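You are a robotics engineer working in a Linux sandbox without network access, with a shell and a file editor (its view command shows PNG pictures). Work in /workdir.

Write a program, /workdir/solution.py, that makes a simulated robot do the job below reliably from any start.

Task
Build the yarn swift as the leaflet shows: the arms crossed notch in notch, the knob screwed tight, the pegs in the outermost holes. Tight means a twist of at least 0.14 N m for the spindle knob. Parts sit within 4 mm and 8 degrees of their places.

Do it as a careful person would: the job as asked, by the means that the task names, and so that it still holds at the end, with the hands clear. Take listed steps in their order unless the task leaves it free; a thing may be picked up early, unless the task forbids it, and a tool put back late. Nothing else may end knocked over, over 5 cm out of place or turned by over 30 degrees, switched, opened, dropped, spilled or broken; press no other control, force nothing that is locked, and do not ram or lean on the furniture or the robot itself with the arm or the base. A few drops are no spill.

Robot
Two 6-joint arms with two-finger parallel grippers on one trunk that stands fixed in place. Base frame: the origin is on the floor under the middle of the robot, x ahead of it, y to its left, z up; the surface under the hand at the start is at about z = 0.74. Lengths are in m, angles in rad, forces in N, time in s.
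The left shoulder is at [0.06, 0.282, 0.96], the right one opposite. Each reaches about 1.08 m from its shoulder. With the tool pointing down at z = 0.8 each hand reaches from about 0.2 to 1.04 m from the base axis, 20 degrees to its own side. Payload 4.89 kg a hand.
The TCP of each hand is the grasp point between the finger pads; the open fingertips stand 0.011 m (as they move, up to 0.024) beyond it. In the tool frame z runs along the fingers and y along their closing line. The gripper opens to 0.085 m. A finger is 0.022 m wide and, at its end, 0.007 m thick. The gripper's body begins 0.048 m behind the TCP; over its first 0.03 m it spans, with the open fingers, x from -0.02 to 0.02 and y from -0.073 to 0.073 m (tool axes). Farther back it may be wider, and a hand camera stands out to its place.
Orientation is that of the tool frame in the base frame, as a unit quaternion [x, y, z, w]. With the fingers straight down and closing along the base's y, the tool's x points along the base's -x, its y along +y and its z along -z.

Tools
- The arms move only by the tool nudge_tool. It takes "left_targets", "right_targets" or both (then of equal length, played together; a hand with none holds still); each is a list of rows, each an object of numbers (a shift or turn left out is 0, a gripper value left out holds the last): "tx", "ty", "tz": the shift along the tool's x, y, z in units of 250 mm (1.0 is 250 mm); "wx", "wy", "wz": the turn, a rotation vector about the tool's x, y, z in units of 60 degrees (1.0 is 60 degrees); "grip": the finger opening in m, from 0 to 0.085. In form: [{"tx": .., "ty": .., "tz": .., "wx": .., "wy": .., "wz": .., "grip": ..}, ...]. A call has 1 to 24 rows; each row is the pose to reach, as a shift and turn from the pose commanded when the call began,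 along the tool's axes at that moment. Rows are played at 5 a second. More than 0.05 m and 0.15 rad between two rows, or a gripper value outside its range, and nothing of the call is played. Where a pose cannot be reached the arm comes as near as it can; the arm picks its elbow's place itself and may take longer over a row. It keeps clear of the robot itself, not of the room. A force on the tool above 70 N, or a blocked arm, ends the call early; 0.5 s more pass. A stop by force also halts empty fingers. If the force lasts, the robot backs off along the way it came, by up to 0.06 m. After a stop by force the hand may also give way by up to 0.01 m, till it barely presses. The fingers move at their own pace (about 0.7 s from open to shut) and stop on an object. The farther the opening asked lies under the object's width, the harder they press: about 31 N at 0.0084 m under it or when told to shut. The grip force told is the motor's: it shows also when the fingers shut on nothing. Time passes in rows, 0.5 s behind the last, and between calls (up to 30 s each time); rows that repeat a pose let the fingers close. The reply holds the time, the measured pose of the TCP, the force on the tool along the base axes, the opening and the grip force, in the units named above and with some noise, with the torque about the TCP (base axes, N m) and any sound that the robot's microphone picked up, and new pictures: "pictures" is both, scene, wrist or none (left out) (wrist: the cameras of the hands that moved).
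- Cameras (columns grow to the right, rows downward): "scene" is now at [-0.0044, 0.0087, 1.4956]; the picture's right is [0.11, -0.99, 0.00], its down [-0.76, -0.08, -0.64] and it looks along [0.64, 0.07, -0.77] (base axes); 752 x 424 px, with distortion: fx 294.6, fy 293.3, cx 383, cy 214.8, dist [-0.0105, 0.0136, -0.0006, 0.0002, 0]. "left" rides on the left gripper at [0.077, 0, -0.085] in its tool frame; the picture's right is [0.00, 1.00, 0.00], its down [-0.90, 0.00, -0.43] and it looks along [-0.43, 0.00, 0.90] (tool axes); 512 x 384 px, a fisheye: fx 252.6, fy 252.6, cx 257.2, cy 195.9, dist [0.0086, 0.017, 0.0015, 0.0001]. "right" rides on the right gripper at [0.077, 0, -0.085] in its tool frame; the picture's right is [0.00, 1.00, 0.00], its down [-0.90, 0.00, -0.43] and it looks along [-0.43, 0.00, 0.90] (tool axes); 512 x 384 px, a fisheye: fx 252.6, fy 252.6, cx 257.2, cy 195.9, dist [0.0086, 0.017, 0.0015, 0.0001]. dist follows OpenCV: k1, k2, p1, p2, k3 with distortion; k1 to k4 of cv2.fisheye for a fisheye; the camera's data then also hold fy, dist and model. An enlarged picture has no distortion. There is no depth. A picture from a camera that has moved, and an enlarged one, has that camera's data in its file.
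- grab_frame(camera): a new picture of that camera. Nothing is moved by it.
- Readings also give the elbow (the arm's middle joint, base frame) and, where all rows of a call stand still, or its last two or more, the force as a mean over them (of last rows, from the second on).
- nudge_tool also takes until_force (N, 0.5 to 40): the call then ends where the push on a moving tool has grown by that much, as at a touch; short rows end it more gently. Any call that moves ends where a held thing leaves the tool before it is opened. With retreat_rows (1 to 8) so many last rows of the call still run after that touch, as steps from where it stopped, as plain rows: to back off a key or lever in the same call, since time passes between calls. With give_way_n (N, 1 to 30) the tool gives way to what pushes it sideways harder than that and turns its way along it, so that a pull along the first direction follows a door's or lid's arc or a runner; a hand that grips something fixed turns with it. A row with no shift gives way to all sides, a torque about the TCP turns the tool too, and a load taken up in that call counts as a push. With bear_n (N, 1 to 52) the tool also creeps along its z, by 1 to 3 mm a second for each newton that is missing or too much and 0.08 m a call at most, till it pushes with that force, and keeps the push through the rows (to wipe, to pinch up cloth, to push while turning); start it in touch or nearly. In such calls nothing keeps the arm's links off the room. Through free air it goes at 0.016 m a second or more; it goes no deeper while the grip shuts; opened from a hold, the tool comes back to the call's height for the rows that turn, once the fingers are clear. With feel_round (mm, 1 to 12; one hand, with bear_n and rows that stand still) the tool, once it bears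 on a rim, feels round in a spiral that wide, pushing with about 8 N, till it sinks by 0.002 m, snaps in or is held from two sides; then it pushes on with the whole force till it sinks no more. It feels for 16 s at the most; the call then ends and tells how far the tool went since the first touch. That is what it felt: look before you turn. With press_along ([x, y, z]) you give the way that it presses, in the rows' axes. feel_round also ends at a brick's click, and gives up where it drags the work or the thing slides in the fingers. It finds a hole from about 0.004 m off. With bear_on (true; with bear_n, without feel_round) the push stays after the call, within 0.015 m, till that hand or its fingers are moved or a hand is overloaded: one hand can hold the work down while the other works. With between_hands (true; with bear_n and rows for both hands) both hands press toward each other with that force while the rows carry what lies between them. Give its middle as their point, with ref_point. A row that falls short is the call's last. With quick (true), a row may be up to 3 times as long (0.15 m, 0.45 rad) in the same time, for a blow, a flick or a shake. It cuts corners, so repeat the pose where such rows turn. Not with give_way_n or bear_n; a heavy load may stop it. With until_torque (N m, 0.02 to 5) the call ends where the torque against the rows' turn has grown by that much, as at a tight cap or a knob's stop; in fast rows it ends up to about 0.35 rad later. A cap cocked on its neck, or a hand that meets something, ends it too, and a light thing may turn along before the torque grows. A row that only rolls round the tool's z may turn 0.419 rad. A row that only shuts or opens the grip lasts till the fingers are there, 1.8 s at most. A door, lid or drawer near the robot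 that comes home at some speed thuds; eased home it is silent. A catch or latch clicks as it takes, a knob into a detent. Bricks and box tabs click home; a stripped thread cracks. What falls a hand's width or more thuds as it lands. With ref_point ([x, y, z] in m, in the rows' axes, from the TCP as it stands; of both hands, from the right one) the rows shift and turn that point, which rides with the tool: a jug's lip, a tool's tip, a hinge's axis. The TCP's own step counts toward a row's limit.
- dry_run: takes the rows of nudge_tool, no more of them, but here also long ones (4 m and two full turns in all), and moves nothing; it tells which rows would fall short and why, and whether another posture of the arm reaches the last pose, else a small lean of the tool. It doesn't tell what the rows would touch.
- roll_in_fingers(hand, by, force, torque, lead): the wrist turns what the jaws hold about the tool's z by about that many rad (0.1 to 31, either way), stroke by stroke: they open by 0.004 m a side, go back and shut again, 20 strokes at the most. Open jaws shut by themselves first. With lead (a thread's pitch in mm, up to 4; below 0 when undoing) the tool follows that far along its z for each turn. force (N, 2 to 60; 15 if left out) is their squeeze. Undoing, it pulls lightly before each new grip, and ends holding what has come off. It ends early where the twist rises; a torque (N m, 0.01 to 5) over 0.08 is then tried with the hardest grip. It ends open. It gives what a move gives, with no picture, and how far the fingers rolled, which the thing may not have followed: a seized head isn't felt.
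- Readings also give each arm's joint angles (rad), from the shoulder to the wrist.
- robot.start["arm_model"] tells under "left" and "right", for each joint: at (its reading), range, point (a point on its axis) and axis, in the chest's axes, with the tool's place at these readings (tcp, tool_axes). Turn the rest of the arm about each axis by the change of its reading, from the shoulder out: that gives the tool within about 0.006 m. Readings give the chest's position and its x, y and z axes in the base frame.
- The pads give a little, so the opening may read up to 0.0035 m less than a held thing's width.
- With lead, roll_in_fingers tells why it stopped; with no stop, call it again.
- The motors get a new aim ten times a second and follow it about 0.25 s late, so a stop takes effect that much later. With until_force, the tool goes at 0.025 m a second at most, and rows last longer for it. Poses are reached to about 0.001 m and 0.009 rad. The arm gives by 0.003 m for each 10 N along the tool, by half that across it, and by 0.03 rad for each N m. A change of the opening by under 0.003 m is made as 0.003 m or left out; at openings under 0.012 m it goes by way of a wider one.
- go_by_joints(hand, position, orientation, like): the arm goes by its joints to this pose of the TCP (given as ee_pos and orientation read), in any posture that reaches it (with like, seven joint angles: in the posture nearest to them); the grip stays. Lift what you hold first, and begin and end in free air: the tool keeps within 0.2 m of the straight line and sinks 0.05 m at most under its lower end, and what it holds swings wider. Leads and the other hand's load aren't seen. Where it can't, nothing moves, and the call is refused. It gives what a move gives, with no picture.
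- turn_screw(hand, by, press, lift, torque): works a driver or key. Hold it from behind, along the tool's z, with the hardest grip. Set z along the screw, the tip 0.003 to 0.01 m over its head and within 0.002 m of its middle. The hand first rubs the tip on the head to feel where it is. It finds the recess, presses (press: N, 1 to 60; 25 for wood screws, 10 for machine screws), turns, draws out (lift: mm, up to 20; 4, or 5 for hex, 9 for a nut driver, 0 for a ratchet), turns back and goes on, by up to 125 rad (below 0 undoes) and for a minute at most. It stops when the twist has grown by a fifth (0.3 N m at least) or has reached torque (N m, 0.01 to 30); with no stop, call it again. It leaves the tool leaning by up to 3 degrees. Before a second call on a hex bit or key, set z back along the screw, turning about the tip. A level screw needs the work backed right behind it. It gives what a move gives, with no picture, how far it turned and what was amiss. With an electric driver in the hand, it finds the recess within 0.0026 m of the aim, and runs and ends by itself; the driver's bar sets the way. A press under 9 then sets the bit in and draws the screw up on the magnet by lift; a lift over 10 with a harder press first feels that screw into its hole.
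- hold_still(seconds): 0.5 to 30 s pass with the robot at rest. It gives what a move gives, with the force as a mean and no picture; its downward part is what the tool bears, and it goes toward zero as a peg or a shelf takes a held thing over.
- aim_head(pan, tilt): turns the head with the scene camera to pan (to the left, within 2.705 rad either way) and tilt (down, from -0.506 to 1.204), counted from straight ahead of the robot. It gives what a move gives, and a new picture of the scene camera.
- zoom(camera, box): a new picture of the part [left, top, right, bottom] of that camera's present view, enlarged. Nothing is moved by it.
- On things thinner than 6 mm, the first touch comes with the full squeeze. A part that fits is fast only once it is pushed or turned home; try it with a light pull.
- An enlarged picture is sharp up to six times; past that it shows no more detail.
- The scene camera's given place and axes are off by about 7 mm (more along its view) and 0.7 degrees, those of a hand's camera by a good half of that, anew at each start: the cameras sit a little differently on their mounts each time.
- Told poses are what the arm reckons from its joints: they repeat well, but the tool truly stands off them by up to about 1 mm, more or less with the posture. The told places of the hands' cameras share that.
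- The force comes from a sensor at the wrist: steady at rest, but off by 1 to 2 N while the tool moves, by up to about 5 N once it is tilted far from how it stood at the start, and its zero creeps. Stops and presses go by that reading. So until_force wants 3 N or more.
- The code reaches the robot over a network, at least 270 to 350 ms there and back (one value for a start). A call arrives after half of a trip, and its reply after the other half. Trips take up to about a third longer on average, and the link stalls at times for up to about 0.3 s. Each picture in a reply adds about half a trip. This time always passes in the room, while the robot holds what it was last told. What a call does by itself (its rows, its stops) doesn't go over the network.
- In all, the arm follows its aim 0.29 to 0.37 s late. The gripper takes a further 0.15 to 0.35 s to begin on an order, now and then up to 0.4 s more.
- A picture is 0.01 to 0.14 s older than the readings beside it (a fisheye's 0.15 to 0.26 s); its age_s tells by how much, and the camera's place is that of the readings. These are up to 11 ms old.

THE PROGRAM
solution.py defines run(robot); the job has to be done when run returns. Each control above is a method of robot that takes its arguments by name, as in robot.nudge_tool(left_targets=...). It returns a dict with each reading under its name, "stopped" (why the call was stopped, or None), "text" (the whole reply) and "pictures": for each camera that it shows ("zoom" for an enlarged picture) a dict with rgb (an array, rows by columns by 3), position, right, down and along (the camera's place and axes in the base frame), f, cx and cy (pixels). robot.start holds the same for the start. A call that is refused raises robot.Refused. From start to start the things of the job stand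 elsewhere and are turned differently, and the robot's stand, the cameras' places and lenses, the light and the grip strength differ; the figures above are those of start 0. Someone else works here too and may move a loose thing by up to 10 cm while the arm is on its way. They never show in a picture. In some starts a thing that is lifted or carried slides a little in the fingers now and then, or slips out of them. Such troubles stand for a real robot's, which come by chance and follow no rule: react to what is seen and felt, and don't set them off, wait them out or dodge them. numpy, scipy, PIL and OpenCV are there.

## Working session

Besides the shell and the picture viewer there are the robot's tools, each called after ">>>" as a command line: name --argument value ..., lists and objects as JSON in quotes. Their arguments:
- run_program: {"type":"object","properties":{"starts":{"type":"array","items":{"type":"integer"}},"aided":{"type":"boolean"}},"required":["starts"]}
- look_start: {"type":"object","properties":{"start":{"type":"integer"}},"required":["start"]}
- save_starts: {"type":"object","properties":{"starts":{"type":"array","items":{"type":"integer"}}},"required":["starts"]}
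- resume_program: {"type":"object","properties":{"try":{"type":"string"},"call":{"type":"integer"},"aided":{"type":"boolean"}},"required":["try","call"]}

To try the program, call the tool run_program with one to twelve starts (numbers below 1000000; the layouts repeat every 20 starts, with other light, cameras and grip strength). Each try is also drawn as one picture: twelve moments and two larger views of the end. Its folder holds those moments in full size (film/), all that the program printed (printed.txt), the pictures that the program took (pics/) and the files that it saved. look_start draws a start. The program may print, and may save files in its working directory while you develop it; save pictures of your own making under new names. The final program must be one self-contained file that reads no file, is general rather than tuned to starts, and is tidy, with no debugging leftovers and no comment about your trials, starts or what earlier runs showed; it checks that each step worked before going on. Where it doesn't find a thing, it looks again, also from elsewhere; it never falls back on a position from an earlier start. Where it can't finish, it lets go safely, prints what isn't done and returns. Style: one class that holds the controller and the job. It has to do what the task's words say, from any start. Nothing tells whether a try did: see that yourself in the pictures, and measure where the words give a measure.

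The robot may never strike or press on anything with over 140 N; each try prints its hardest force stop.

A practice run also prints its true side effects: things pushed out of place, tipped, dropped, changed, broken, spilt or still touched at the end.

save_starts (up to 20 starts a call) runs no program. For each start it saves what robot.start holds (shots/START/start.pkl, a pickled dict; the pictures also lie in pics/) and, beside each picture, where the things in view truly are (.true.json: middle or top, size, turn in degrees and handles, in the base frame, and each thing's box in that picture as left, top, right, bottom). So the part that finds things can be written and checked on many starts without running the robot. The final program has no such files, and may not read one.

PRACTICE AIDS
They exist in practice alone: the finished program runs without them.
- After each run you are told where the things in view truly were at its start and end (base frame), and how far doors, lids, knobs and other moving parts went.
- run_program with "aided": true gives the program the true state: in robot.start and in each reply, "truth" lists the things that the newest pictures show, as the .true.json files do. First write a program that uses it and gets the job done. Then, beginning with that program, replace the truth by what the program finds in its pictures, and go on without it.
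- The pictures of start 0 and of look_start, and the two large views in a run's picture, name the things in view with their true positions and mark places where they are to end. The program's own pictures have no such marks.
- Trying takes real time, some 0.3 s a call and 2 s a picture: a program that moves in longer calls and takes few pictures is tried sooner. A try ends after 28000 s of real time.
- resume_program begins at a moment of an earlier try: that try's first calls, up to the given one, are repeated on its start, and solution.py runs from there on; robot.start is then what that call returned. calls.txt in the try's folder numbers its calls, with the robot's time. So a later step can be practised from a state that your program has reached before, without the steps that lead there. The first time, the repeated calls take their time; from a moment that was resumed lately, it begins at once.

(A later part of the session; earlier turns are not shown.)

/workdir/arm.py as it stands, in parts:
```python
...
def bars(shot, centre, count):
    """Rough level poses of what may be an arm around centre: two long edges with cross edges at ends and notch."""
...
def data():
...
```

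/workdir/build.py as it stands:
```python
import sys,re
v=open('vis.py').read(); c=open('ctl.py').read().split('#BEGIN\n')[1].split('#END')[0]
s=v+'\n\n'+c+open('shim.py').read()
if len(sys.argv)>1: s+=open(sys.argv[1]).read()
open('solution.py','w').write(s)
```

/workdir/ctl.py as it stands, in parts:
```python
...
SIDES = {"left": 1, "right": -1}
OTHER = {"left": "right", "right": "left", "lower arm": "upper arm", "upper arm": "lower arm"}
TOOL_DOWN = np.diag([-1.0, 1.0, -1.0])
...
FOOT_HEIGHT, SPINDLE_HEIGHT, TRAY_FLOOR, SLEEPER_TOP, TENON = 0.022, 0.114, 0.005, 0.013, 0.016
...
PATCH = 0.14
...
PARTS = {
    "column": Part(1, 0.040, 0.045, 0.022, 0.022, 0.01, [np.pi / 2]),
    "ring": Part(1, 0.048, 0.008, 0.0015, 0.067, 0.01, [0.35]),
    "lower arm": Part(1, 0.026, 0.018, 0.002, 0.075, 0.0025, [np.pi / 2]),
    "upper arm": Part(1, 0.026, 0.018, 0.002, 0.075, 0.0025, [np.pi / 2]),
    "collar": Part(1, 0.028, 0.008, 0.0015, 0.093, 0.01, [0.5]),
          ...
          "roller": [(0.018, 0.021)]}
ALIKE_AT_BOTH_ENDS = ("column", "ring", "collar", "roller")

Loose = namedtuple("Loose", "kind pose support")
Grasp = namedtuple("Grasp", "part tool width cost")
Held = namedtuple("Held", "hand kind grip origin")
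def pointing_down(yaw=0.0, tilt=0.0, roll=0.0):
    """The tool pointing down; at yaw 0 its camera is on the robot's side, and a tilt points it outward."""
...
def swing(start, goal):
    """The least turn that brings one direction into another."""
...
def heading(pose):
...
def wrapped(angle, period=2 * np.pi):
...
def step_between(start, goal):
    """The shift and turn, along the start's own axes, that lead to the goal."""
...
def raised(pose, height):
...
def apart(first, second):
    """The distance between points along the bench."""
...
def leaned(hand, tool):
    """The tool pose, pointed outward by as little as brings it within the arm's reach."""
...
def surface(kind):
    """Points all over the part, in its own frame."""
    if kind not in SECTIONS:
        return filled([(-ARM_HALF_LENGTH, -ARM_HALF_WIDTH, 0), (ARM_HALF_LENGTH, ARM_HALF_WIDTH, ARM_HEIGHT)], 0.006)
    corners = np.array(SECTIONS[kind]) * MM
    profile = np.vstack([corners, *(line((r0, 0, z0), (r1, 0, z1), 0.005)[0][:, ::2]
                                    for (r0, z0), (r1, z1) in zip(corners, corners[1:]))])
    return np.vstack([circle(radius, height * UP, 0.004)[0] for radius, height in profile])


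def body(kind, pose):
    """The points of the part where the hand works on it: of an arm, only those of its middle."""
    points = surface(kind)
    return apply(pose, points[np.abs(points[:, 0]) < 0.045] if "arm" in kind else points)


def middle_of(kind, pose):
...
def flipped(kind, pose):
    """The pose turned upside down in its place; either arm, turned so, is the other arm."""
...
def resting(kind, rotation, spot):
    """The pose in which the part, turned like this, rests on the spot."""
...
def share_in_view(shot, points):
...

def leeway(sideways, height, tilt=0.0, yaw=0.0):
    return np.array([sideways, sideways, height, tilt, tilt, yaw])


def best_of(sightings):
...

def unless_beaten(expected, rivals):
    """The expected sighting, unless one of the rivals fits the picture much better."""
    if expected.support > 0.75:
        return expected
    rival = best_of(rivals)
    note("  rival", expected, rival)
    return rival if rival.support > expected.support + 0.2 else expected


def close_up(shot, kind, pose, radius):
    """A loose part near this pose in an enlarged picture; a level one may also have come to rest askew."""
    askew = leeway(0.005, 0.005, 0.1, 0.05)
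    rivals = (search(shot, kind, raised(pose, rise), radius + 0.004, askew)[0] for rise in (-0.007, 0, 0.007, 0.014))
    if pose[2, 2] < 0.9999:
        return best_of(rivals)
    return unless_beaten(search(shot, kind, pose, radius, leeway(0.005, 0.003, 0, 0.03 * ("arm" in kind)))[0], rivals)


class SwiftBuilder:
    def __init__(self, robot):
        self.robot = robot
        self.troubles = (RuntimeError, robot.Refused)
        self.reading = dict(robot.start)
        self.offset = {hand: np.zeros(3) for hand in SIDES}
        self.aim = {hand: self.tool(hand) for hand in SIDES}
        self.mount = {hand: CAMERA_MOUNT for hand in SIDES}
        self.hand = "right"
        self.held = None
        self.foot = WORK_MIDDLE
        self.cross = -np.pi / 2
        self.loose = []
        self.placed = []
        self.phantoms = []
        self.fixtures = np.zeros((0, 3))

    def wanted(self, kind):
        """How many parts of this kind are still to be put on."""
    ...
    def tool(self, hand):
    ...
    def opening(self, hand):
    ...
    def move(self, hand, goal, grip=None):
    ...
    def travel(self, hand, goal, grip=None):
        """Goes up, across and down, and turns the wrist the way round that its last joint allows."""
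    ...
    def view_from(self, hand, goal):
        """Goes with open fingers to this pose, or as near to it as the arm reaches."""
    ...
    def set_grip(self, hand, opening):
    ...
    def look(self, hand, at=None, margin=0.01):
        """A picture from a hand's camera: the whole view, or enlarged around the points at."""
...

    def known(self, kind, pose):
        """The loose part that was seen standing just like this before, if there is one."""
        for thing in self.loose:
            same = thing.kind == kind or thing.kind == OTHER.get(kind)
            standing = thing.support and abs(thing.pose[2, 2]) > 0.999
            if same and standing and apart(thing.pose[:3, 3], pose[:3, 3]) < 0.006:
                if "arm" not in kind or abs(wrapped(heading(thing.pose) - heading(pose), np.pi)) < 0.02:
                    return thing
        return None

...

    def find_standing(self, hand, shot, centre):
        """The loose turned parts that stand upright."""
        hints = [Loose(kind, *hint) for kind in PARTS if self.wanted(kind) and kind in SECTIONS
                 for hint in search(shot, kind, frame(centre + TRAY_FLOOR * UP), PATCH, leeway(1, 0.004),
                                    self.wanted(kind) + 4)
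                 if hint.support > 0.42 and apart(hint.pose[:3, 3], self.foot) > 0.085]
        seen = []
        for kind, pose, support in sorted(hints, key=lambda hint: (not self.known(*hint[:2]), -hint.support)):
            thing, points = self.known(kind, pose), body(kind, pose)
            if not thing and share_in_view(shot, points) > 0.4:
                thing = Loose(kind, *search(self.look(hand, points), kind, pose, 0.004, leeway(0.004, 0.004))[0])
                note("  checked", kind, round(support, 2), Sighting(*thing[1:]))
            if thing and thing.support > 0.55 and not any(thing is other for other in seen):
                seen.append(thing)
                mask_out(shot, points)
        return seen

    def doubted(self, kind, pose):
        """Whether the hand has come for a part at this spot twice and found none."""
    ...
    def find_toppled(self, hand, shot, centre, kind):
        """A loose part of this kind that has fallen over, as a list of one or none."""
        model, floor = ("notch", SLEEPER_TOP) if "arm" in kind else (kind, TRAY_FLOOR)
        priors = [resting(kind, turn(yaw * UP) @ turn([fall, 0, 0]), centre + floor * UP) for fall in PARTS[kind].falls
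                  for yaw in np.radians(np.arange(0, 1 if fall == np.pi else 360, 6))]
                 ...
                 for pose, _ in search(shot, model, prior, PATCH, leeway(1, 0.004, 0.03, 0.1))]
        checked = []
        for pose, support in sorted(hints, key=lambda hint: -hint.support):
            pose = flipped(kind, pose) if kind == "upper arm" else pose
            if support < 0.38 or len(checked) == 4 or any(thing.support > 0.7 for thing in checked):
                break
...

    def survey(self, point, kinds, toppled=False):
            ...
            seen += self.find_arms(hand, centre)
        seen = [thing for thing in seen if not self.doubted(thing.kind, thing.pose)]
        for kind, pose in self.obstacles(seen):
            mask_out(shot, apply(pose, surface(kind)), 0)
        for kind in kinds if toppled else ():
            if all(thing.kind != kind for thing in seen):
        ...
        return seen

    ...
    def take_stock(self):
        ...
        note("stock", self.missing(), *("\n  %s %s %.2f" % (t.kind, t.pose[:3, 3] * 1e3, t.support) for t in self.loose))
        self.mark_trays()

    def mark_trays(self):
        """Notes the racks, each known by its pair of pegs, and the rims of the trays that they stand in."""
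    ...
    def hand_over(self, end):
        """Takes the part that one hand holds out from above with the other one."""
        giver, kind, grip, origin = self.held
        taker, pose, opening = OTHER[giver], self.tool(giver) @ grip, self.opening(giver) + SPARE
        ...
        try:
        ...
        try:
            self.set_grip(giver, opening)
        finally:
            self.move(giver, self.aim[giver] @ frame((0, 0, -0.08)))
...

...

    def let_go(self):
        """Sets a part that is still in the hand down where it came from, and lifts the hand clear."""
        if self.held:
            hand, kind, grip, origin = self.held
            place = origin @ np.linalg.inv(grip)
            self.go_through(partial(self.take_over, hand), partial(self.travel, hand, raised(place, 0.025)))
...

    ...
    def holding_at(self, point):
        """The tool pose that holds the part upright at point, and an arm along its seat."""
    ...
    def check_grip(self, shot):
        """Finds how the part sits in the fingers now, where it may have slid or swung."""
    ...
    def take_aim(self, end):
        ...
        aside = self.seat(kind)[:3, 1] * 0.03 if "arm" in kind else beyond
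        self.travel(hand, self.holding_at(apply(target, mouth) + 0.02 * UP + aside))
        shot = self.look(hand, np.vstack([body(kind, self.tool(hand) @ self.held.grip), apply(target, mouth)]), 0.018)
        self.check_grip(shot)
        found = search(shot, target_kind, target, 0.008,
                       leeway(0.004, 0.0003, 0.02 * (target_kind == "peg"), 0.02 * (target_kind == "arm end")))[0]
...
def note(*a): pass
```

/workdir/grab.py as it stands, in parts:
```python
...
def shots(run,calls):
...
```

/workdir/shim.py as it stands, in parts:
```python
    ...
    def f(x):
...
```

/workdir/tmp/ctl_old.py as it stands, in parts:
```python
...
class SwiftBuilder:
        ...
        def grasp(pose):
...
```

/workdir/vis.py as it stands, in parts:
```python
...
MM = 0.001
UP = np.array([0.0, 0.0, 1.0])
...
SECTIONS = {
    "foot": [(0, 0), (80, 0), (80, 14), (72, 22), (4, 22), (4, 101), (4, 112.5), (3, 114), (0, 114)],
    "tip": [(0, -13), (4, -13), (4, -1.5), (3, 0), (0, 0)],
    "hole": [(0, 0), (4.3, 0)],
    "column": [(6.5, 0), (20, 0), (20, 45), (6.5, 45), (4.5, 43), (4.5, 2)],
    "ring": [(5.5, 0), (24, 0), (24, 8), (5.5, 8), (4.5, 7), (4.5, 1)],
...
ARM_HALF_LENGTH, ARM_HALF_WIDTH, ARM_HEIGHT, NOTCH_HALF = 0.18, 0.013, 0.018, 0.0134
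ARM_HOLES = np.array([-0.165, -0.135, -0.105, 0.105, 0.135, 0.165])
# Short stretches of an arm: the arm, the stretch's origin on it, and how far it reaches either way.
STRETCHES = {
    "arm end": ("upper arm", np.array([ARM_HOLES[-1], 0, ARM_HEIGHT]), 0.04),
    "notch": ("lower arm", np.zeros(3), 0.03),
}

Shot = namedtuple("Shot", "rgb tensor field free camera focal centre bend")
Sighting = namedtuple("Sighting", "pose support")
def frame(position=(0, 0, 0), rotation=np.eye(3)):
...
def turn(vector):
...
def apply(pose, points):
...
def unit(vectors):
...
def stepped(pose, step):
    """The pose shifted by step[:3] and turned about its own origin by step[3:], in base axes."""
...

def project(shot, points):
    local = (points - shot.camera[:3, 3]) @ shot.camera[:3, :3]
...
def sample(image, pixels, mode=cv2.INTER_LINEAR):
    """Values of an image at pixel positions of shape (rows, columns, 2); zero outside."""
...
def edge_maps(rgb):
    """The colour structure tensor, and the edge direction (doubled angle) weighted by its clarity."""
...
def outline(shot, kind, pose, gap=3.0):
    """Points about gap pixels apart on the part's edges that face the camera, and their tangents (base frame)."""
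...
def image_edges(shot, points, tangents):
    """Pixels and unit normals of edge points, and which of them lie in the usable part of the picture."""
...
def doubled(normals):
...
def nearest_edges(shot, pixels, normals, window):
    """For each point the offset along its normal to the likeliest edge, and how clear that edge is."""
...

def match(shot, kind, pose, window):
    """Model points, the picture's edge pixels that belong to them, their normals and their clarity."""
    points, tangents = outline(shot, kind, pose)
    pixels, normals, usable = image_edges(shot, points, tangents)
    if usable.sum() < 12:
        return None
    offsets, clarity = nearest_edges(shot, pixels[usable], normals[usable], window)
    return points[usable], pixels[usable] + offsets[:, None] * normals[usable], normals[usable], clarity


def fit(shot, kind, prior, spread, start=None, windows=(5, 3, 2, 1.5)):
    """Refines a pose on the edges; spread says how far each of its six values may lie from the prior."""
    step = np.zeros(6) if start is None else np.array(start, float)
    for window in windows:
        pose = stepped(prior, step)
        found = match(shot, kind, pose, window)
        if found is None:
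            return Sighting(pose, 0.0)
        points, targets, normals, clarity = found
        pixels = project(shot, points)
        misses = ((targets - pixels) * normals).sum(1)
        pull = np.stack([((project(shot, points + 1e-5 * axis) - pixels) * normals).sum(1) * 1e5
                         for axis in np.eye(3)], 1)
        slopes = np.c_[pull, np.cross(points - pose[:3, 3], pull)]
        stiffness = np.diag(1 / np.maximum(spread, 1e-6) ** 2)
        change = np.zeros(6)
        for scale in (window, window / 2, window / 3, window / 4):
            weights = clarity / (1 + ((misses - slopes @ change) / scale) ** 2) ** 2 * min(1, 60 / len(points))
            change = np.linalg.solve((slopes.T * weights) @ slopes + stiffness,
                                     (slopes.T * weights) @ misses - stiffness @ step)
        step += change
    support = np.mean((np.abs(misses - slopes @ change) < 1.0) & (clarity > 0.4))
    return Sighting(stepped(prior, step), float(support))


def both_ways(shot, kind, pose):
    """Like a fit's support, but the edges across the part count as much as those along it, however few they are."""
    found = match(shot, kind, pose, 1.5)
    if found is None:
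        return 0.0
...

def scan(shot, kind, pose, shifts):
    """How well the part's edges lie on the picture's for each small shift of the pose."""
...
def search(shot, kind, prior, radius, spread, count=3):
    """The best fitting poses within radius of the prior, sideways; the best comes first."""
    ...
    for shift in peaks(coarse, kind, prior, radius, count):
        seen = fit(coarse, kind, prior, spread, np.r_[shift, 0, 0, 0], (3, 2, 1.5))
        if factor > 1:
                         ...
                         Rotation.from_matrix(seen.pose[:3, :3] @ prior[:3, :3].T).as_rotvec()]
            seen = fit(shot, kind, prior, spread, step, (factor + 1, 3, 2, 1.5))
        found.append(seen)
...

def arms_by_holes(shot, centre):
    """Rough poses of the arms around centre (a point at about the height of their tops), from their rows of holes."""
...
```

```bash
cd /workdir && cp vis.py tmp/vis_017.py && cp ctl.py tmp/ctl_017.py && python3 - <<'E'
s=open('vis.py').read()
a=s.index('def match('); b=s.index('def scan(')
new='''def match(shot, kind, pose, window):
    """For the part's edge points in view: their normals in the picture, how far off along these the picture's edges
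    lie, how clear those are, and how the six values of a step would move the points toward them."""
    points, tangents = outline(shot, kind, pose)
    pixels, normals, usable = image_edges(shot, points, tangents)
    if usable.sum() < 12:
        return np.zeros((0, 2)), np.zeros(0), np.zeros(0), np.zeros((0, 6))
    points, pixels, normals = points[usable], pixels[usable], normals[usable]
    pull = ((project(shot, points + 1e-5 * np.eye(3)[:, None]) - pixels) * normals).sum(2).T * 1e5
    return normals, *nearest_edges(shot, pixels, normals, window), np.c_[pull, np.cross(points - pose[:3, 3], pull)]


def fit(shots, kind, prior, spread, start=None, windows=(5, 3, 2, 1.5)):
    """Refines a pose on the edges; spread says how far each of its six values may lie from the prior."""
    step = np.zeros(6) if start is None else np.array(start, float)
    stiffness = np.diag(1 / np.maximum(spread, 1e-6) ** 2)
    for window in windows:
        pose, change = stepped(prior, step), np.zeros(6)
        _, misses, clarity, slopes = map(np.concatenate, zip(*(match(shot, kind, pose, window) for shot in shots)))
        if not len(misses):
            return Sighting(pose, 0.0)
        for scale in (window, window / 2, window / 3, window / 4):
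            weights = clarity / (1 + ((misses - slopes @ change) / scale) ** 2) ** 2 * min(1, 60 / len(misses))
            change = np.linalg.solve((slopes.T * weights) @ slopes + stiffness,
                                     (slopes.T * weights) @ misses - stiffness @ step)
        step += change
    support = np.mean((np.abs(misses - slopes @ change) < 1.0) & (clarity > 0.4))
    return Sighting(stepped(prior, step), float(support))


def both_ways(shot, kind, pose):
    """Like a fit's support, but the edges across the part count as much as those along it, however few they are."""
    normals, misses, clarity, _ = match(shot, kind, pose, 1.5)
    confirmed = (np.abs(misses) < 1.0) & (clarity > 0.4)
    along = doubled(normals) @ doubled(normals).sum(0) > 0
    return float(np.sqrt(np.prod([confirmed[group].sum() / max(group.sum(), 1) for group in (along, ~along)])))


'''
s=s[:a]+new+s[b:]
s=s.replace('seen = fit(coarse, kind','seen = fit([coarse], kind').replace('seen = fit(shot, kind','seen = fit([shot], kind')
open('vis.py','w').write(s)
c=open('ctl.py').read()
c=c.replace('fit(shot, ','fit([shot], ')
open('ctl.py','w').write(c)
E
grep -n "fit(" ctl.py vis.py | cut -c1-150
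cat > t21.py <<'E'
from arm import *
import time,sys,dbg
def lying_arm(shot, bar):
    middle, along = bar[:3, 3], bar[:3, 0]
    ray = unit(shot.camera[:3, 3] - middle)
    side = unit(np.cross(ray, along))
    grid = np.meshgrid(np.arange(-18, 19, 1.5), np.arange(-7.5, 8, 1.5), np.arange(-24, 25, 4))
    shifts = np.stack(grid, -1).reshape(-1, 3) * MM @ np.array([along, side, ray])
    found = []
    for roll in np.radians(np.arange(-90, 90, 15)):
        starts = []
        for pitch in np.arange(-0.15, 0.16, 0.03):
            pose = frame(middle, turn(pitch * side) @ bar[:3, :3] @ turn([roll, 0, 0])) @ frame(-ARM_HEIGHT / 2 * UP)
            scores = scan(shot, "lower arm", pose, shifts)
            starts.append((scores.max(), frame(shifts[scores.argmax()]) @ pose))
        sc, pose = max(starts, key=lambda start: start[0])
        pose = fit([shot], "lower arm", pose, leeway(0.005, 0.005, 0.1, 0.05), windows=(2, 2, 1.5)).pose
        found.append((Sighting(pose, both_ways(shot, "lower arm", pose)),sc))
    return sorted(found,key=lambda f:-f[0].support)
def desc(p): return 'mid %s yaw %.0f tilt %.0f pitch %.3f'%((middle_of('lower arm',p)*1e3).round(),np.degrees(wrapped(heading(p),np.pi)),np.degrees(np.arccos(p[2,2])),p[2,0])
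if __name__=='__main__':
  want={('016_start1',53),('016_start11',160),('016_start14',109),('017_start11',109),('017_start12',137),('017_start12',146),('017_start13',128),('017_start19',113),('017_start19',121),('017_start6',110),('017_start6',131),('017_start6',206)}
  for d in data():
    if (d['run'],d['i']) not in want: continue
    print(d['run'],d['i'],[(x['centre'],x['yaw'],x.get('tilt'),round((x['foot_top_z'][1]-x['foot_top_z'][0])*1e3)) for x in d['arms']])
    for s,b in bars(d['shot'],d['centre']+0.027*UP,4):
        t=time.time(); f=lying_arm(d['shot'],b)
        print('  bar %.2f %.1fs'%(s,time.time()-t),' | '.join('%.2f %.2f %s'%(x.support,sc,desc(x.pose)) for x,sc in f[:2]))
E
python3 t21.py
```

```text
ctl.py:534:            pose = fit([shot], "upper arm", pose, leeway(0.004, 0.004, 0, 0.03), windows=(2, 1.5)).pose
ctl.py:866:            lower = fit([shot], "lower arm", self.seat("lower arm"), leeway(0.001, 0.001, 0.01, 0.05))
ctl.py:913:        found = unless_beaten(fit([shot], "foot", frame(self.foot), leeway(0.003, 0.0003)),
ctl.py:921:            found = best_of(fit([shot], kind, seat @ frame(rotation=turn(yaw * UP)), leeway(0.002, 0.002, 0, 0.05))
ctl.py:973:            knob = best_of(fit([shot], "knob", frame(self.foot + level * UP), leeway(0.002, 0.002, 0.02))
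vis.py:207:def fit(shots, kind, prior, spread, start=None, windows=(5, 3, 2, 1.5)):
vis.py:269:        seen = fit([coarse], kind, prior, spread, np.r_[shift, 0, 0, 0], (3, 2, 1.5))
vis.py:273:            seen = fit([shot], kind, prior, spread, step, (factor + 1, 3, 2, 1.5))
016_start1 53 [([0.361, -0.012, 0.762], -94.0, 0, 18), ([0.41, -0.016, 0.762], -94.0, 180, 18)]
  bar 3.68 1.6s 0.94 0.81 mid [360. -13. 762.] yaw 86 tilt 4 pitch 0.002 | 0.89 0.77 mid [361. -13. 762.] yaw 86 tilt 12 pitch 0.002
  bar 3.02 1.4s 0.90 0.78 mid [412. -16. 761.] yaw 86 tilt 15 pitch -0.002 | 0.74 0.72 mid [414. -17. 762.] yaw 86 tilt 32 pitch -0.002
  bar 2.33 1.3s 0.45 0.54 mid [369. -13. 756.] yaw -90 tilt 89 pitch 0.008 | 0.40 0.58 mid [359. -14. 742.] yaw 90 tilt 76 pitch -0.032
  bar 2.21 1.6s 0.43 0.81 mid [392.  -6. 744.] yaw 84 tilt 75 pitch -0.134 | 0.37 0.65 mid [387. -14. 741.] yaw 85 tilt 99 pitch -0.039
016_start11 160 [([0.517, 0.079, 0.755], -77.0, 7, 31)]
  bar 3.30 1.4s 0.89 0.79 mid [516.  78. 756.] yaw -77 tilt 9 pitch 0.027 | 0.89 0.82 mid [517.  78. 755.] yaw -77 tilt 3 pitch 0.025
  bar 2.32 1.3s 0.35 0.51 mid [510. 104. 742.] yaw -74 tilt 61 pitch -0.079 | 0.34 0.52 mid [510.  91. 750.] yaw -76 tilt 74 pitch -0.164
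  bar 2.21 1.6s 0.43 0.44 mid [520.  78. 750.] yaw -81 tilt 46 pitch -0.032 | 0.40 0.62 mid [512.  78. 743.] yaw -80 tilt 75 pitch 0.054
  bar 2.15 1.2s 0.46 0.42 mid [525.  79. 749.] yaw -68 tilt 74 pitch -0.030 | 0.30 0.30 mid [523.  79. 744.] yaw -70 tilt 16 pitch -0.102
016_start14 109 [([0.469, 0.093, 0.78], -94.0, 0, 18), ([0.461, 0.087, 0.762], -92.0, 180, 18)]
  bar 2.66 1.5s 0.80 0.83 mid [470.  93. 778.] yaw 86 tilt 8 pitch -0.004 | 0.70 0.80 mid [470.  92. 778.] yaw 86 tilt 14 pitch -0.001
  bar 2.16 1.3s 0.36 0.53 mid [468.  92. 746.] yaw -87 tilt 76 pitch 0.006 | 0.28 0.31 mid [470.  92. 775.] yaw -85 tilt 15 pitch 0.046
  bar 1.94 1.4s 0.26 0.33 mid [475.  95. 743.] yaw -83 tilt 45 pitch 0.052 | 0.25 0.33 mid [477.  95. 743.] yaw -83 tilt 30 pitch 0.034
  bar 1.80 1.2s 0.25 0.38 mid [430. -95. 757.] yaw 78 tilt 90 pitch 0.150 | 0.20 0.36 mid [ 413. -130.  744.] yaw 78 tilt 75 pitch 0.157
017_start11 109 [([0.352, 0.089, 0.751], -104.0, 166, 46), ([0.46, 0.088, 0.762], -90.0, 180, 18)]
  bar 3.00 1.4s 0.68 0.84 mid [462.  88. 761.] yaw 90 tilt 17 pitch -0.015 | 0.64 0.79 mid [464.  88. 762.] yaw 90 tilt 35 pitch -0.017
  bar 2.82 1.3s 0.65 0.74 mid [351.  88. 751.] yaw 76 tilt 16 pitch 0.053 | 0.63 0.74 mid [349.  88. 750.] yaw 76 tilt 8 pitch 0.057
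  bar 2.15 1.5s 0.36 0.38 mid [458.  90. 750.] yaw 88 tilt 15 pitch 0.048 | 0.32 0.57 mid [451.  87. 761.] yaw 89 tilt 75 pitch 0.137
  bar 1.96 1.7s 0.23 0.36 mid [466.  88. 752.] yaw -83 tilt 75 pitch -0.076 | 0.23 0.29 mid [466.  88. 753.] yaw -83 tilt 15 pitch -0.072
017_start12 137 [([0.427, -0.01, 0.771], -80.0, 19, 50), ([0.467, -0.012, 0.762], -91.0, 180, 18)]
  bar 3.38 1.7s 0.85 0.85 mid [425. -10. 772.] yaw -80 tilt 18 pitch -0.069 | 0.84 0.76 mid [424. -11. 771.] yaw -80 tilt 9 pitch -0.070
  bar 2.78 1.4s 0.57 0.61 mid [466. -12. 766.] yaw 88 tilt 23 pitch -0.031 | 0.56 0.62 mid [466. -12. 766.] yaw 88 tilt 17 pitch -0.032
  bar 2.66 1.3s 0.42 0.41 mid [428.   2. 743.] yaw 89 tilt 75 pitch -0.088 | 0.32 0.35 mid [430.  -7. 744.] yaw -88 tilt 60 pitch 0.062
  bar 2.47 1.2s 0.39 0.35 mid [434.  -8. 776.] yaw -76 tilt 31 pitch -0.099 | 0.39 0.49 mid [432.  -8. 772.] yaw -74 tilt 91 pitch 0.013
017_start12 146 [([0.427, -0.01, 0.771], -80.0, 19, 50), ([0.467, -0.012, 0.762], -91.0, 180, 18)]
  bar 3.37 1.6s 0.82 0.72 mid [424. -10. 771.] yaw -79 tilt 7 pitch -0.071 | 0.81 0.79 mid [425. -10. 772.] yaw -79 tilt 18 pitch -0.069
  bar 2.62 1.6s 0.48 0.40 mid [433. -11. 744.] yaw -89 tilt 76 pitch -0.056 | 0.31 0.36 mid [435. -11. 744.] yaw -88 tilt 90 pitch -0.050
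  bar 2.54 1.5s 0.54 0.58 mid [466. -11. 767.] yaw 88 tilt 17 pitch -0.048 | 0.47 0.58 mid [467. -11. 768.] yaw 87 tilt 29 pitch -0.055
  bar 2.40 1.3s 0.46 0.53 mid [417. -12. 761.] yaw -84 tilt 76 pitch -0.010 | 0.38 0.45 mid [419. -11. 766.] yaw -84 tilt 61 pitch -0.049
017_start13 128 [([0.5, -0.058, 0.766], -70.0, 90, 26)]
  bar 2.67 1.4s 0.49 0.93 mid [505. -59. 757.] yaw -71 tilt 75 pitch -0.022 | 0.41 0.72 mid [504. -56. 744.] yaw -69 tilt 89 pitch 0.064
  bar 1.92 1.3s 0.43 0.72 mid [505. -81. 743.] yaw -65 tilt 76 pitch 0.119 | 0.37 0.53 mid [497. -58. 743.] yaw -65 tilt 61 pitch 0.081
  bar 1.83 1.4s 0.29 0.34 mid [ 500. -127.  775.] yaw -68 tilt 16 pitch 0.121 | 0.27 0.44 mid [ 511. -151.  787.] yaw -68 tilt 77 pitch 0.034
  bar 1.63 1.4s 0.22 0.15 mid [ 579. -282.  750.] yaw -58 tilt 76 pitch -0.098 | 0.19 0.13 mid [ 565. -288.  746.] yaw -58 tilt 90 pitch 0.001
017_start19 113 [([0.475, -0.062, 0.776], -111.0, 17, 66), ([0.503, -0.066, 0.762], -89.0, 180, 18)]
  bar 2.59 1.5s 0.84 0.77 mid [474. -62. 775.] yaw 69 tilt 10 pitch 0.117 | 0.81 0.80 mid [475. -62. 775.] yaw 69 tilt 17 pitch 0.117
  bar 2.16 1.4s 0.59 0.53 mid [506. -66. 762.] yaw -89 tilt 17 pitch 0.011 | 0.52 0.51 mid [507. -66. 762.] yaw -89 tilt 29 pitch 0.009
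  bar 2.13 1.3s 0.43 0.41 mid [474. -57. 742.] yaw 89 tilt 75 pitch -0.118 | 0.28 0.33 mid [483. -59. 745.] yaw -87 tilt 47 pitch 0.094
  bar 2.12 1.4s 0.31 0.30 mid [481. -61. 760.] yaw 82 tilt 15 pitch -0.012 | 0.27 0.30 mid [485. -58. 744.] yaw 83 tilt 60 pitch 0.121
017_start19 121 [([0.475, -0.062, 0.776], -111.0, 17, 66), ([0.503, -0.066, 0.762], -89.0, 180, 18)]
  bar 2.54 1.1s 0.72 0.72 mid [474. -62. 775.] yaw 69 tilt 9 pitch 0.114 | 0.72 0.74 mid [475. -62. 775.] yaw 69 tilt 19 pitch 0.121
  bar 2.42 1.4s 0.61 0.60 mid [505. -67. 762.] yaw -89 tilt 15 pitch 0.017 | 0.57 0.61 mid [507. -66. 762.] yaw -89 tilt 32 pitch 0.014
  bar 2.29 1.4s 0.45 0.42 mid [472. -62. 746.] yaw -89 tilt 94 pitch -0.026 | 0.33 0.42 mid [476. -63. 767.] yaw 90 tilt 15 pitch -0.092
  bar 2.08 1.3s 0.36 0.39 mid [478. -64. 743.] yaw 82 tilt 91 pitch 0.000 | 0.30 0.32 mid [480. -62. 761.] yaw 82 tilt 15 pitch -0.019
017_start6 110 [([0.482, -0.057, 0.775], -79.0, 19, 50), ([0.513, -0.058, 0.762], -91.0, 180, 18)]
  bar 3.13 1.5s 0.83 0.85 mid [481. -59. 775.] yaw -79 tilt 16 pitch -0.067 | 0.78 0.76 mid [481. -59. 774.] yaw -79 tilt 10 pitch -0.068
  bar 2.65 1.5s 0.53 0.65 mid [506. -56. 778.] yaw 87 tilt 73 pitch -0.135 | 0.49 0.59 mid [512. -60. 771.] yaw 88 tilt 17 pitch -0.047
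  bar 2.51 1.5s 0.31 0.35 mid [491. -55. 744.] yaw -86 tilt 1 pitch 0.023 | 0.30 0.49 mid [494. -56. 746.] yaw -87 tilt 75 pitch -0.106
  bar 2.43 1.4s 0.37 0.39 mid [493. -54. 761.] yaw -74 tilt 15 pitch -0.006 | 0.37 0.42 mid [483. -58. 771.] yaw -75 tilt 29 pitch -0.030
017_start6 131 [([0.482, -0.057, 0.775], -79.0, 19, 50), ([0.513, -0.058, 0.762], -91.0, 180, 18)]
  bar 3.20 1.4s 0.79 0.83 mid [482. -59. 775.] yaw -79 tilt 19 pitch -0.069 | 0.73 0.77 mid [482. -59. 774.] yaw -79 tilt 25 pitch -0.071
  bar 2.60 1.6s 0.47 0.60 mid [514. -59. 771.] yaw 88 tilt 34 pitch -0.057 | 0.47 0.54 mid [511. -59. 770.] yaw 88 tilt 16 pitch -0.060
  bar 2.60 1.5s 0.34 0.53 mid [481. -86. 750.] yaw -85 tilt 75 pitch 0.041 | 0.30 0.34 mid [487. -58. 751.] yaw -86 tilt 45 pitch 0.011
  bar 2.47 1.4s 0.39 0.46 mid [490. -57. 777.] yaw -75 tilt 16 pitch -0.092 | 0.39 0.43 mid [483. -58. 771.] yaw -75 tilt 29 pitch -0.041
017_start6 206 []
  bar 2.56 1.5s 0.52 0.50 mid [666. -61. 787.] yaw 90 tilt 100 pitch -0.004 | 0.48 0.50 mid [670. -75. 786.] yaw 88 tilt 12 pitch -0.157
  bar 2.47 1.5s 0.46 0.56 mid [677. -62. 790.] yaw -1 tilt 6 pitch -0.108 | 0.44 0.53 mid [679. -62. 785.] yaw -1 tilt 14 pitch -0.140
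  bar 2.39 1.5s 0.34 0.42 mid [552. -56. 744.] yaw 88 tilt 77 pitch -0.083 | 0.31 0.28 mid [564. -61. 787.] yaw 87 tilt 75 pitch 0.041
  bar 2.37 1.4s 0.30 0.41 mid [537. -67. 744.] yaw -86 tilt 89 pitch 0.034 | 0.23 0.37 mid [543. -64. 759.] yaw -85 tilt 75 pitch -0.034
```

```bash
cd /workdir && python3 - <<'E'
s=open('vis.py').read()
s=s.replace('''    "hole": [(0, 0), (4.3, 0)],\n''','')
s=s.replace('''# Short stretches of an arm: the arm, the stretch's origin on it, and how far it reaches either way.
STRETCHES = {
    "arm end": ("upper arm", np.array([ARM_HOLES[-1], 0, ARM_HEIGHT]), 0.04),
    "notch": ("lower arm", np.zeros(3), 0.03),
}
''','''# A short stretch of an arm: the arm, the stretch's origin on it, and how far it reaches either way.
STRETCHES = {"arm end": ("upper arm", np.array([ARM_HOLES[-1], 0, ARM_HEIGHT]), 0.04)}
''')
a=s.index('def arms_by_holes')
s=s[:a]+'''def bars(shot, centre):
    """Level frames at the middle of what may be an arm around centre, the likeliest first: seen from above, an arm
    is two long edges with short ones across them at its ends and its notch."""
    half, length, width = 240, 120, 9
    steps = np.arange(-half, half + 1) * ARM_HALF_LENGTH / length
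    pixels = project(shot, centre + np.stack(np.meshgrid(steps, steps, [0]), -1)[:, :, 0])
    field = edge_maps(sample(shot.rgb, pixels))[1] * sample(shot.free, pixels, cv2.INTER_NEAREST)[..., None]

    def paired(image, distance, axis):
        return np.minimum(np.roll(image, distance, axis), np.roll(image, -distance, axis))

    found, play = [], np.ones((1, 19))
    for yaw in np.radians(np.arange(180)):
        across = cv2.warpAffine(field @ np.float32([np.cos(2 * yaw), np.sin(2 * yaw)]),
                                cv2.getRotationMatrix2D((half, half), np.degrees(yaw), 1), field.shape[:2])
        sides, cuts = cv2.dilate(cv2.blur(-across, (2 * length - 10, 1)), np.ones((7, 1))), cv2.blur(across, (1, 11))
        scores = (2 * paired(sides, width, 0) + paired(cv2.dilate(cuts, play), length, 1)
                  + cv2.dilate(paired(cuts, width, 1), play))
        scores = cv2.blur(scores, (9, 5))[length:-length, length:-length]
        for top in np.argwhere((scores == cv2.dilate(scores, np.ones((13, 61)))) & (scores > 1.5)):
            pose = frame(centre, turn(yaw * UP)) @ frame((*steps[top[::-1] + length], 0))
            found.append((scores[tuple(top)], pose))
    return [pose for _, pose in sorted(found, key=lambda scored: -scored[0])]


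def fit_arm(shots, rough, pitches):
    """The arm that lies about where the frame rough is, on any of its faces or edges, as the pose of a lower arm."""
    along, toward_eye = rough[:3, 0], unit(shots[0].camera[:3, 3] - rough[:3, 3])
    side = unit(np.cross(toward_eye, along))
    grid = np.meshgrid(np.arange(-18, 19, 1.5), np.arange(-7.5, 8, 1.5), np.arange(-24, 25, 4))
    shifts = np.stack(grid, -1).reshape(-1, 3) * MM @ np.array([along, side, toward_eye])
    found = []
    for roll in np.radians(np.arange(0, 360, 15)):
        poses = [stepped(rough, np.r_[0, 0, 0, pitch * side + 0 * along]) @ frame(rotation=turn([roll, 0, 0]))
                 @ frame(-ARM_HEIGHT / 2 * UP) for pitch in pitches]
        scores = np.array([sum(scan(shot, "lower arm", pose, shifts) for shot in shots) for pose in poses])
        which, shift = np.unravel_index(scores.argmax(), scores.shape)
        pose = fit(shots, "lower arm", frame(shifts[shift]) @ poses[which], leeway(0.005, 0.005, 0.1, 0.05)).pose
        found.append(Sighting(pose, np.mean([both_ways(shot, "lower arm", pose) for shot in shots])))
    return best_of(found)
'''.replace(" + 0 * along","")
c=open('ctl.py').read()
a=c.index('def leeway('); b=c.index('def unless_beaten')
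helpers=c[a:b]; c=c[:a]+c[b:]
s=s.replace('def project(shot',helpers+'def project(shot')
open('vis.py','w').write(s); open('ctl.py','w').write(c)
E
grep -n "def leeway" -A8 vis.py
```

```text
56:def leeway(sideways, height, tilt=0.0, yaw=0.0):
57-    return np.array([sideways, sideways, height, tilt, tilt, yaw])
58-
59-
60-def best_of(sightings):
61-    return max(sightings, key=lambda seen: seen.support)
62-
63-
64-def project(shot, points):
```

```bash
cd /workdir && python3 - <<'E'
c=open('ctl.py').read()
def rep(a,b,n=1):
    global c
    assert c.count(a)==n,(a,c.count(a))
    c=c.replace(a,b)
def between(a,b,new):
    global c
    i=c.index(a); j=c.index(b,i); c=c[:i]+new+c[j:]
rep('''OTHER = {"left": "right", "right": "left", "lower arm": "upper arm", "upper arm": "lower arm"}''','''OTHER = {"left": "right", "right": "left"}''')
rep('''0.075, 0.0025, [np.pi / 2]),''','''0.075, 0.0025, []),''',2)
rep('''ALIKE_AT_BOTH_ENDS = ("column", "ring", "collar", "roller")
''','''ALIKE_AT_BOTH_ENDS = ("column", "ring", "collar", "roller")
ARMS = ("lower arm", "upper arm")
''')
c=c.replace('"arm" in kind','kind in ARMS').replace('any(kind in ARMS for kind in kinds)','set(kinds) & set(ARMS)')
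rep('''    if kind not in SECTIONS:
        return filled''','''    if kind in ARMS:
        return filled''')
between('def close_up(','class SwiftBuilder','''def close_up(shot, kind, pose, radius):
    """A loose part near this pose in an enlarged picture; a level turned part may also have come to rest askew."""
    if kind in ARMS:
        return search(shot, kind, pose, radius, leeway(0.005, 0.002, 0.005, 0.03))[0]
    askew = leeway(0.005, 0.005, 0.1, 0.05)
    rivals = (search(shot, kind, raised(pose, rise), radius + 0.004, askew)[0] for rise in (-0.007, 0, 0.007, 0.014))
    if pose[2, 2] < 0.9999:
        return best_of(rivals)
    return unless_beaten(search(shot, kind, pose, radius, leeway(0.005, 0.003))[0], rivals)


def in_line(pose, others):
    """Whether an arm in this pose would lie where one in the other poses does."""
    return any(apart(pose[:3, 3], other[:3, 3]) < 0.025 and abs(wrapped(heading(pose) - heading(other), np.pi)) < 0.08
               for other in others)


''')
between('    def known(self','    def find_standing','''    def measure_arm(self, hand, rough):
        """The arm that lies about here, as two enlarged pictures show it, one from above and one from the side."""
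        middle, shots = rough @ frame(ARM_HEIGHT / 2 * UP), []
        rotation = pointing_down(wrapped(heading(rough) + np.pi / 2, np.pi))
        for aside in (-0.1, 0.05):
            self.view_from(hand, frame(middle[:3, 3] + rotation @ [aside, 0, -0.14], rotation))
            shots.append(self.look(hand, apply(rough, surface("lower arm"))))
        found = fit_arm(shots, middle, (-0.02, 0, 0.02))
        note("arm", found, middle_of("lower arm", found.pose) * 1e3, "tilt", np.degrees(np.arccos(found.pose[2, 2])).round())
        return found

    def find_arms(self, hand, centre):
        """The loose arms in view. The two are alike: the one that lies on top, or has its notch more upward,
        serves as the lower arm."""
        shot, kinds, tried = self.look(hand), [kind for kind in ARMS if self.wanted(kind)], []
        seen = [Sighting(pose if kind == "lower arm" else flipped(kind, pose), support)
                for kind, pose, support in self.loose if kind in ARMS and support
                and both_ways(shot, kind, fit([shot], kind, pose, leeway(MM, MM), windows=(2, 1.5)).pose) > 0.6]
        for bar in bars(shot, centre + 0.027 * UP) if len(seen) < len(kinds) else ():
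            poses = [arm.pose for arm in seen]
            if len(seen) == len(kinds) or len(tried) == 4:
                break
            if in_line(bar, tried + poses) or apart(bar[:3, 3], self.foot) < 0.05:
                continue
            tried.append(bar)
            arm = fit_arm([shot], bar, np.linspace(-0.15, 0.15, 11))
            note("  bar", arm)
            if arm.support > 0.38 and not in_line(arm.pose, poses):
                arm = self.measure_arm(hand, arm.pose)
                if arm.support > 0.55 and not in_line(arm.pose, poses):
                    seen.append(arm)

        def precedence(arm):
            return arm.pose[2, 2] + 50 * (middle_of("lower arm", arm.pose)[2] - centre[2] - SLEEPER_TOP - ARM_HEIGHT / 2)

        if len(seen) == 1 and abs(precedence(seen[0]) + 1) < 0.2:
            kinds = kinds[-1:]
        return [Loose(kind, pose if kind == "lower arm" else flipped(kind, pose), support)
                for kind, (pose, support) in zip(kinds, sorted(seen, key=precedence, reverse=True))]

    def known(self, kind, pose):
        """The loose turned part that was seen standing just here before, if there is one."""
        return next((thing for thing in self.loose if thing.kind == kind and thing.support
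                     and thing.pose[2, 2] > 0.999 and apart(thing.pose[:3, 3], pose[:3, 3]) < 0.006), None)

''')
between('        model, floor = ("notch"','        checked = []','''        priors = [resting(kind, turn(yaw * UP) @ turn([fall, 0, 0]), centre + TRAY_FLOOR * UP)
                  for fall in PARTS[kind].falls for yaw in np.radians(np.arange(0, 1 if fall == np.pi else 360, 6))]
        hints = [Sighting(pose, both_ways(shot, kind, pose) * share_in_view(shot, body(kind, pose))) for prior in priors
                 for pose, _ in search(shot, kind, prior, PATCH, leeway(1, 0.004, 0.03, 0.1))]
''')
rep('''            pose = flipped(kind, pose) if kind == "upper arm" else pose
''','')
rep('''        if set(kinds) & set(ARMS):
            seen += self.find_arms(hand, centre)
        seen = [thing for thing in seen if not self.doubted(thing.kind, thing.pose)]
''','''        seen = [thing for thing in seen if not self.doubted(thing.kind, thing.pose)]
        if set(kinds) & set(ARMS):
            seen += self.find_arms(hand, centre)
''')
rep('''        self.fixtures = np.zeros((0, 3))
''','''        self.berths = []
        self.fixtures = np.zeros((0, 3))
''')
rep('''        self.mark_trays()
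''','''        self.berths = [thing.pose for thing in self.loose if thing.kind in ARMS]
        self.mark_trays()
''')
between('''        if kind in ARMS:
            rotation = turn(wrapped(heading(origin)''','''        try:
            self.set_grip(giver''','''        origin = resting(kind, grasp.part[:3, :3], self.foot + [0.09, SIDES[taker] * 0.13, 0])
        self.held, self.hand = Held(taker, kind, grip, origin), taker
''')
rep('giver, kind, grip, origin = self.held','giver, kind, grip, _ = self.held')
rep('''    def let_go(self):
        """Sets a part that is still in the hand down where it came from, and lifts the hand clear."""
        if self.held:
            hand, kind, grip, origin = self.held
''','''    def resting_place(self):
        """Where the held part may be set down: where it came from, or for an arm the freer of the arms' first places."""
        _, kind, grip, origin = self.held
        if kind not in ARMS or not self.berths:
            return origin
        others = [thing.pose[:3, 3] for thing in self.loose if thing.kind in ARMS] or [self.foot]
        berth = max(self.berths, key=lambda pose: apart(pose[:3, 3], others[0]))
        along = berth[:3, 0] * np.sign(berth[1, 0])
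        rotation = pointing_down(np.arctan2(-along[1], -along[0])) @ grip[:3, :3]
        rotation = swing(rotation[:, 0], along * np.sign(along @ rotation[:, 0])) @ rotation
        return resting(kind, rotation, berth[:3, 3])

    def let_go(self):
        """Sets a part that is still in the hand down, and lifts the hand clear."""
        if self.held:
            (hand, kind, grip, _), origin = self.held, self.resting_place()
''')
rep('''        self.travel(hand, self.holding_at(apply(target, mouth) + 0.02 * UP + aside))
        shot = self.look(hand, np.vstack([body(kind, self.tool(hand) @ self.held.grip), apply(target, mouth)]), 0.018)
        self.check_grip(shot)
''','''        point = apply(target, mouth) + 0.02 * UP + aside
        for _ in range(3):
            self.travel(hand, self.holding_at(point))
            both = np.vstack([body(kind, self.tool(hand) @ self.held.grip), apply(target, mouth)])
            shot = self.look(hand, both, 0.018)
            self.check_grip(shot)
            if np.linalg.norm(step_between(self.aim[hand], self.holding_at(point))[3:]) < 0.08:
                break
''')
open('ctl.py','w').write(c)
E
grep -n "OTHER\b\|OTHER\[" ctl.py | cut -c1-140; grep -n "ARMS" ctl.py | cut -c1-150; cat state.py b1.py | head -60
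```

```text
4:OTHER = {"left": "right", "right": "left"}
419:        self.park(OTHER[hand])
780:        taker, pose, opening = OTHER[giver], self.tool(giver) @ grip, self.opening(giver) + SPARE
31:ARMS = ("lower arm", "upper arm")
146:    if kind in ARMS:
157:    return apply(pose, points[np.abs(points[:, 0]) < 0.045] if kind in ARMS else points)
210:    if kind in ARMS:
264:    if kind in ARMS:
536:        shot, kinds, tried = self.look(hand), [kind for kind in ARMS if self.wanted(kind)], []
538:                for kind, pose, support in self.loose if kind in ARMS and support
621:        if set(kinds) & set(ARMS):
648:        self.berths = [thing.pose for thing in self.loose if thing.kind in ARMS]
692:            space, yaw = room(grasp, others), wrapped(heading(grasp.tool) + np.pi + 0.3 * (kind in ARMS))
721:        along = unit(pose[:3, 0 if kind in ARMS else 2] * [1, 1, 0])
725:        spot = middle if kind in ARMS else middle + along * (along @ (top - middle)) - 0.006 * away
742:        stacked = kind in ARMS and bottom > self.foot[2] + SLEEPER_TOP + 0.008
758:            lying = kind in ARMS or abs(pose[2, 2]) < 0.7
815:        if kind not in ARMS or not self.berths:
817:        others = [thing.pose[:3, 3] for thing in self.loose if thing.kind in ARMS] or [self.foot]
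854:        yaw = heading(self.seat(kind)) if kind in ARMS else bearing(hand, point)
856:        if kind in ARMS:
864:        spread = leeway(0.003, 0.003, 0.04, 0.02) if kind in ARMS else leeway(0.002, 0.002, 0.003)
880:        aside = self.seat(kind)[:3, 1] * 0.03 if kind in ARMS else beyond
933:        spread = leeway(0.001, 0.003, 0.02, 0.05) if kind in ARMS else leeway(0.002, 0.003, 0.02)
"""state.py RUN CALL body.py : solution.py that goes on from that call with the controller's state of then"""
import rp,sys,pickle,base64,io,contextlib,os,subprocess,numpy as np
run,call='runs/'+sys.argv[1],int(sys.argv[2])
cache='tmp/state_%s_%d.pkl'%(sys.argv[1],call)
def get(run,call):
    m=rp.module(run+'/solution.py'); m.note=lambda *a:None; rob=rp.Fake(run,call); b=m.SwiftBuilder(rob)
    with contextlib.redirect_stdout(io.StringIO()):
        try: b.build()
        except rp.End: pass
    placed=getattr(b,'placed',None)
    if placed is None: placed=[(k,0) for k in m.PARTS if m.PARTS[k].count==1 and not b.wanted[k]]
    return dict(offset=b.offset,mount=b.mount,hand=b.hand,foot=b.foot,cross=b.cross,loose=[tuple(t) for t in b.loose],placed=placed,fixtures=b.fixtures,held=tuple(b.held) if b.held else None,lens={h:{k:v for k,v in rob.start['pictures'][h].items() if k!='rgb'} for h in ('left','right')})
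if not os.path.exists(cache): pickle.dump(get(run,call),open(cache,'wb'))
import zlib
blob=base64.b64encode(zlib.compress(open(cache,'rb').read())).decode()
open('tmp/x.py','w').write('''
import base64 as _b64, zlib as _z
def _restore(rec):
    b=SwiftBuilder(rec); s=_pickle.loads(_z.decompress(_b64.b64decode("%s")))
    b.__dict__.update(s); b.loose=[Loose(*t) for t in b.loose]; b.held=Held(*b.held) if b.held else None
    rec.start['pictures']={h:dict(p,rgb=np.zeros((384,512,3),np.uint8)) for h,p in s['lens'].items()}
    b.aim={h:b.tool(h) for h in SIDES}
    return b
def _run(rec):
    _body(_restore(rec))
'''%blob+open(sys.argv[3]).read())
subprocess.run(['python3','build.py','tmp/x.py'])
def _body(b):
    b.held=None
    b.put_on("lower arm"); b.put_on("upper arm")
```

```bash
cd /workdir && cat > stress2.py <<'E'
# practice only: lets the arms fall, to exercise the recovery
_pick = SwiftBuilder.pick
_seen = {}
def _stress_pick(self, thing, end):
    if not _seen:
        _seen["rng"] = np.random.default_rng(int(abs(self.foot[0] * 1e6 + self.foot[1] * 1e7)))
        _seen["plan"] = ["lower arm"] * 2 + ["upper arm"] * 2
    _pick(self, thing, end)
    hand, kind = self.held[:2]
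    if kind in _seen["plan"] and self.held.grip[2, 2] < -0.7:
        _seen["plan"].remove(kind)
        rng = _seen["rng"]
        goal = raised(self.aim[hand], rng.uniform(0.06, 0.12))
        goal[0, 3] = max(goal[0, 3], self.foot[0] - 0.2) + 0.01
        goal = stepped(goal, np.r_[0, 0, 0, rng.normal(0, 0.04, 2), 0])
        self.move(hand, leaned(hand, goal))
        note("DROP", kind, goal[:3, 3] * 1e3)
        self.set_grip(hand, self.opening(hand) + 0.012)
        self.set_grip(hand, 0)
        self.set_grip(hand, 0)
SwiftBuilder.pick = _stress_pick
_patches = SwiftBuilder.patches
def _few(self):
    points = _patches(self)
    if not _seen: return points
    return sorted(points, key=lambda p: apart(p, self.aim[self.hand][:3, 3]))[:3]
SwiftBuilder.patches = _few
_steps = SwiftBuilder.steps
SwiftBuilder.steps = lambda self: _steps(self)[:5]
E
cat > t22.py <<'E'
from arm import data
from ctl import *
import time
def desc(p): return 'mid %s yaw %.0f tilt %.0f pitch %.3f'%((middle_of('lower arm',p)*1e3).round(),np.degrees(wrapped(heading(p),np.pi)),np.degrees(np.arccos(p[2,2])),p[2,0])
want={('016_start1',53),('017_start11',109),('017_start13',128),('017_start19',113)}
for d in data():
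    if (d['run'],d['i']) not in want: continue
    print(d['run'],d['i'],[(x['centre'],x['yaw'],x.get('tilt')) for x in d['arms']])
    tried=[]
    t=time.time(); bs=bars(d['shot'],d['centre']+0.027*UP); print(len(bs),time.time()-t)
    for b in bs:
        if in_line(b,tried) or len(tried)==3: continue
        tried.append(b); t=time.time(); f=fit_arm([d['shot']],b,np.linspace(-.15,.15,11)); print('  %.1fs %.2f'%(time.time()-t,f.support),desc(f.pose), '%.2f'%both_ways(d['shot'],'lower arm',fit([d['shot']],'lower arm',f.pose,leeway(MM,MM),windows=(2,1.5)).pose))
E
python3 t22.py; python3 build.py stress2.py; python3 -c "import ast;ast.parse(open('solution.py').read())"
```

```text
016_start1 53 [([0.361, -0.012, 0.762], -94.0, 0), ([0.41, -0.016, 0.762], -94.0, 180)]
63 1.0725417137145996
  2.4s 0.96 mid [360. -12. 762.] yaw 86 tilt 176 pitch -0.001 0.96
  2.7s 0.98 mid [412. -16. 761.] yaw 86 tilt 165 pitch -0.003 0.96
  2.7s 0.44 mid [369. -13. 756.] yaw -89 tilt 91 pitch 0.007 0.44
017_start11 109 [([0.352, 0.089, 0.751], -104.0, 166), ([0.46, 0.088, 0.762], -90.0, 180)]
47 1.1080584526062012
  2.9s 0.74 mid [459.  86. 762.] yaw -90 tilt 179 pitch 0.007 0.74
  2.8s 0.74 mid [351.  87. 751.] yaw 76 tilt 164 pitch 0.064 0.74
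  2.8s 0.28 mid [467.  89. 752.] yaw -83 tilt 15 pitch -0.074 0.28
017_start13 128 [([0.5, -0.058, 0.766], -70.0, 90)]
30 1.1034772396087646
  2.9s 0.77 mid [505. -56. 753.] yaw -69 tilt 105 pitch 0.085 0.77
  2.7s 0.43 mid [ 503. -130.  788.] yaw -68 tilt 103 pitch 0.097 0.42
  2.7s 0.43 mid [505. -82. 743.] yaw -64 tilt 76 pitch 0.123 0.43
017_start19 113 [([0.475, -0.062, 0.776], -111.0, 17), ([0.503, -0.066, 0.762], -89.0, 180)]
75 1.0003926753997803
  2.8s 0.85 mid [474. -62. 775.] yaw 69 tilt 170 pitch 0.117 0.85
  2.8s 0.74 mid [502. -65. 762.] yaw -89 tilt 179 pitch -0.010 0.74
  2.8s 0.43 mid [488. -75. 746.] yaw -87 tilt 108 pitch 0.113 0.43
```

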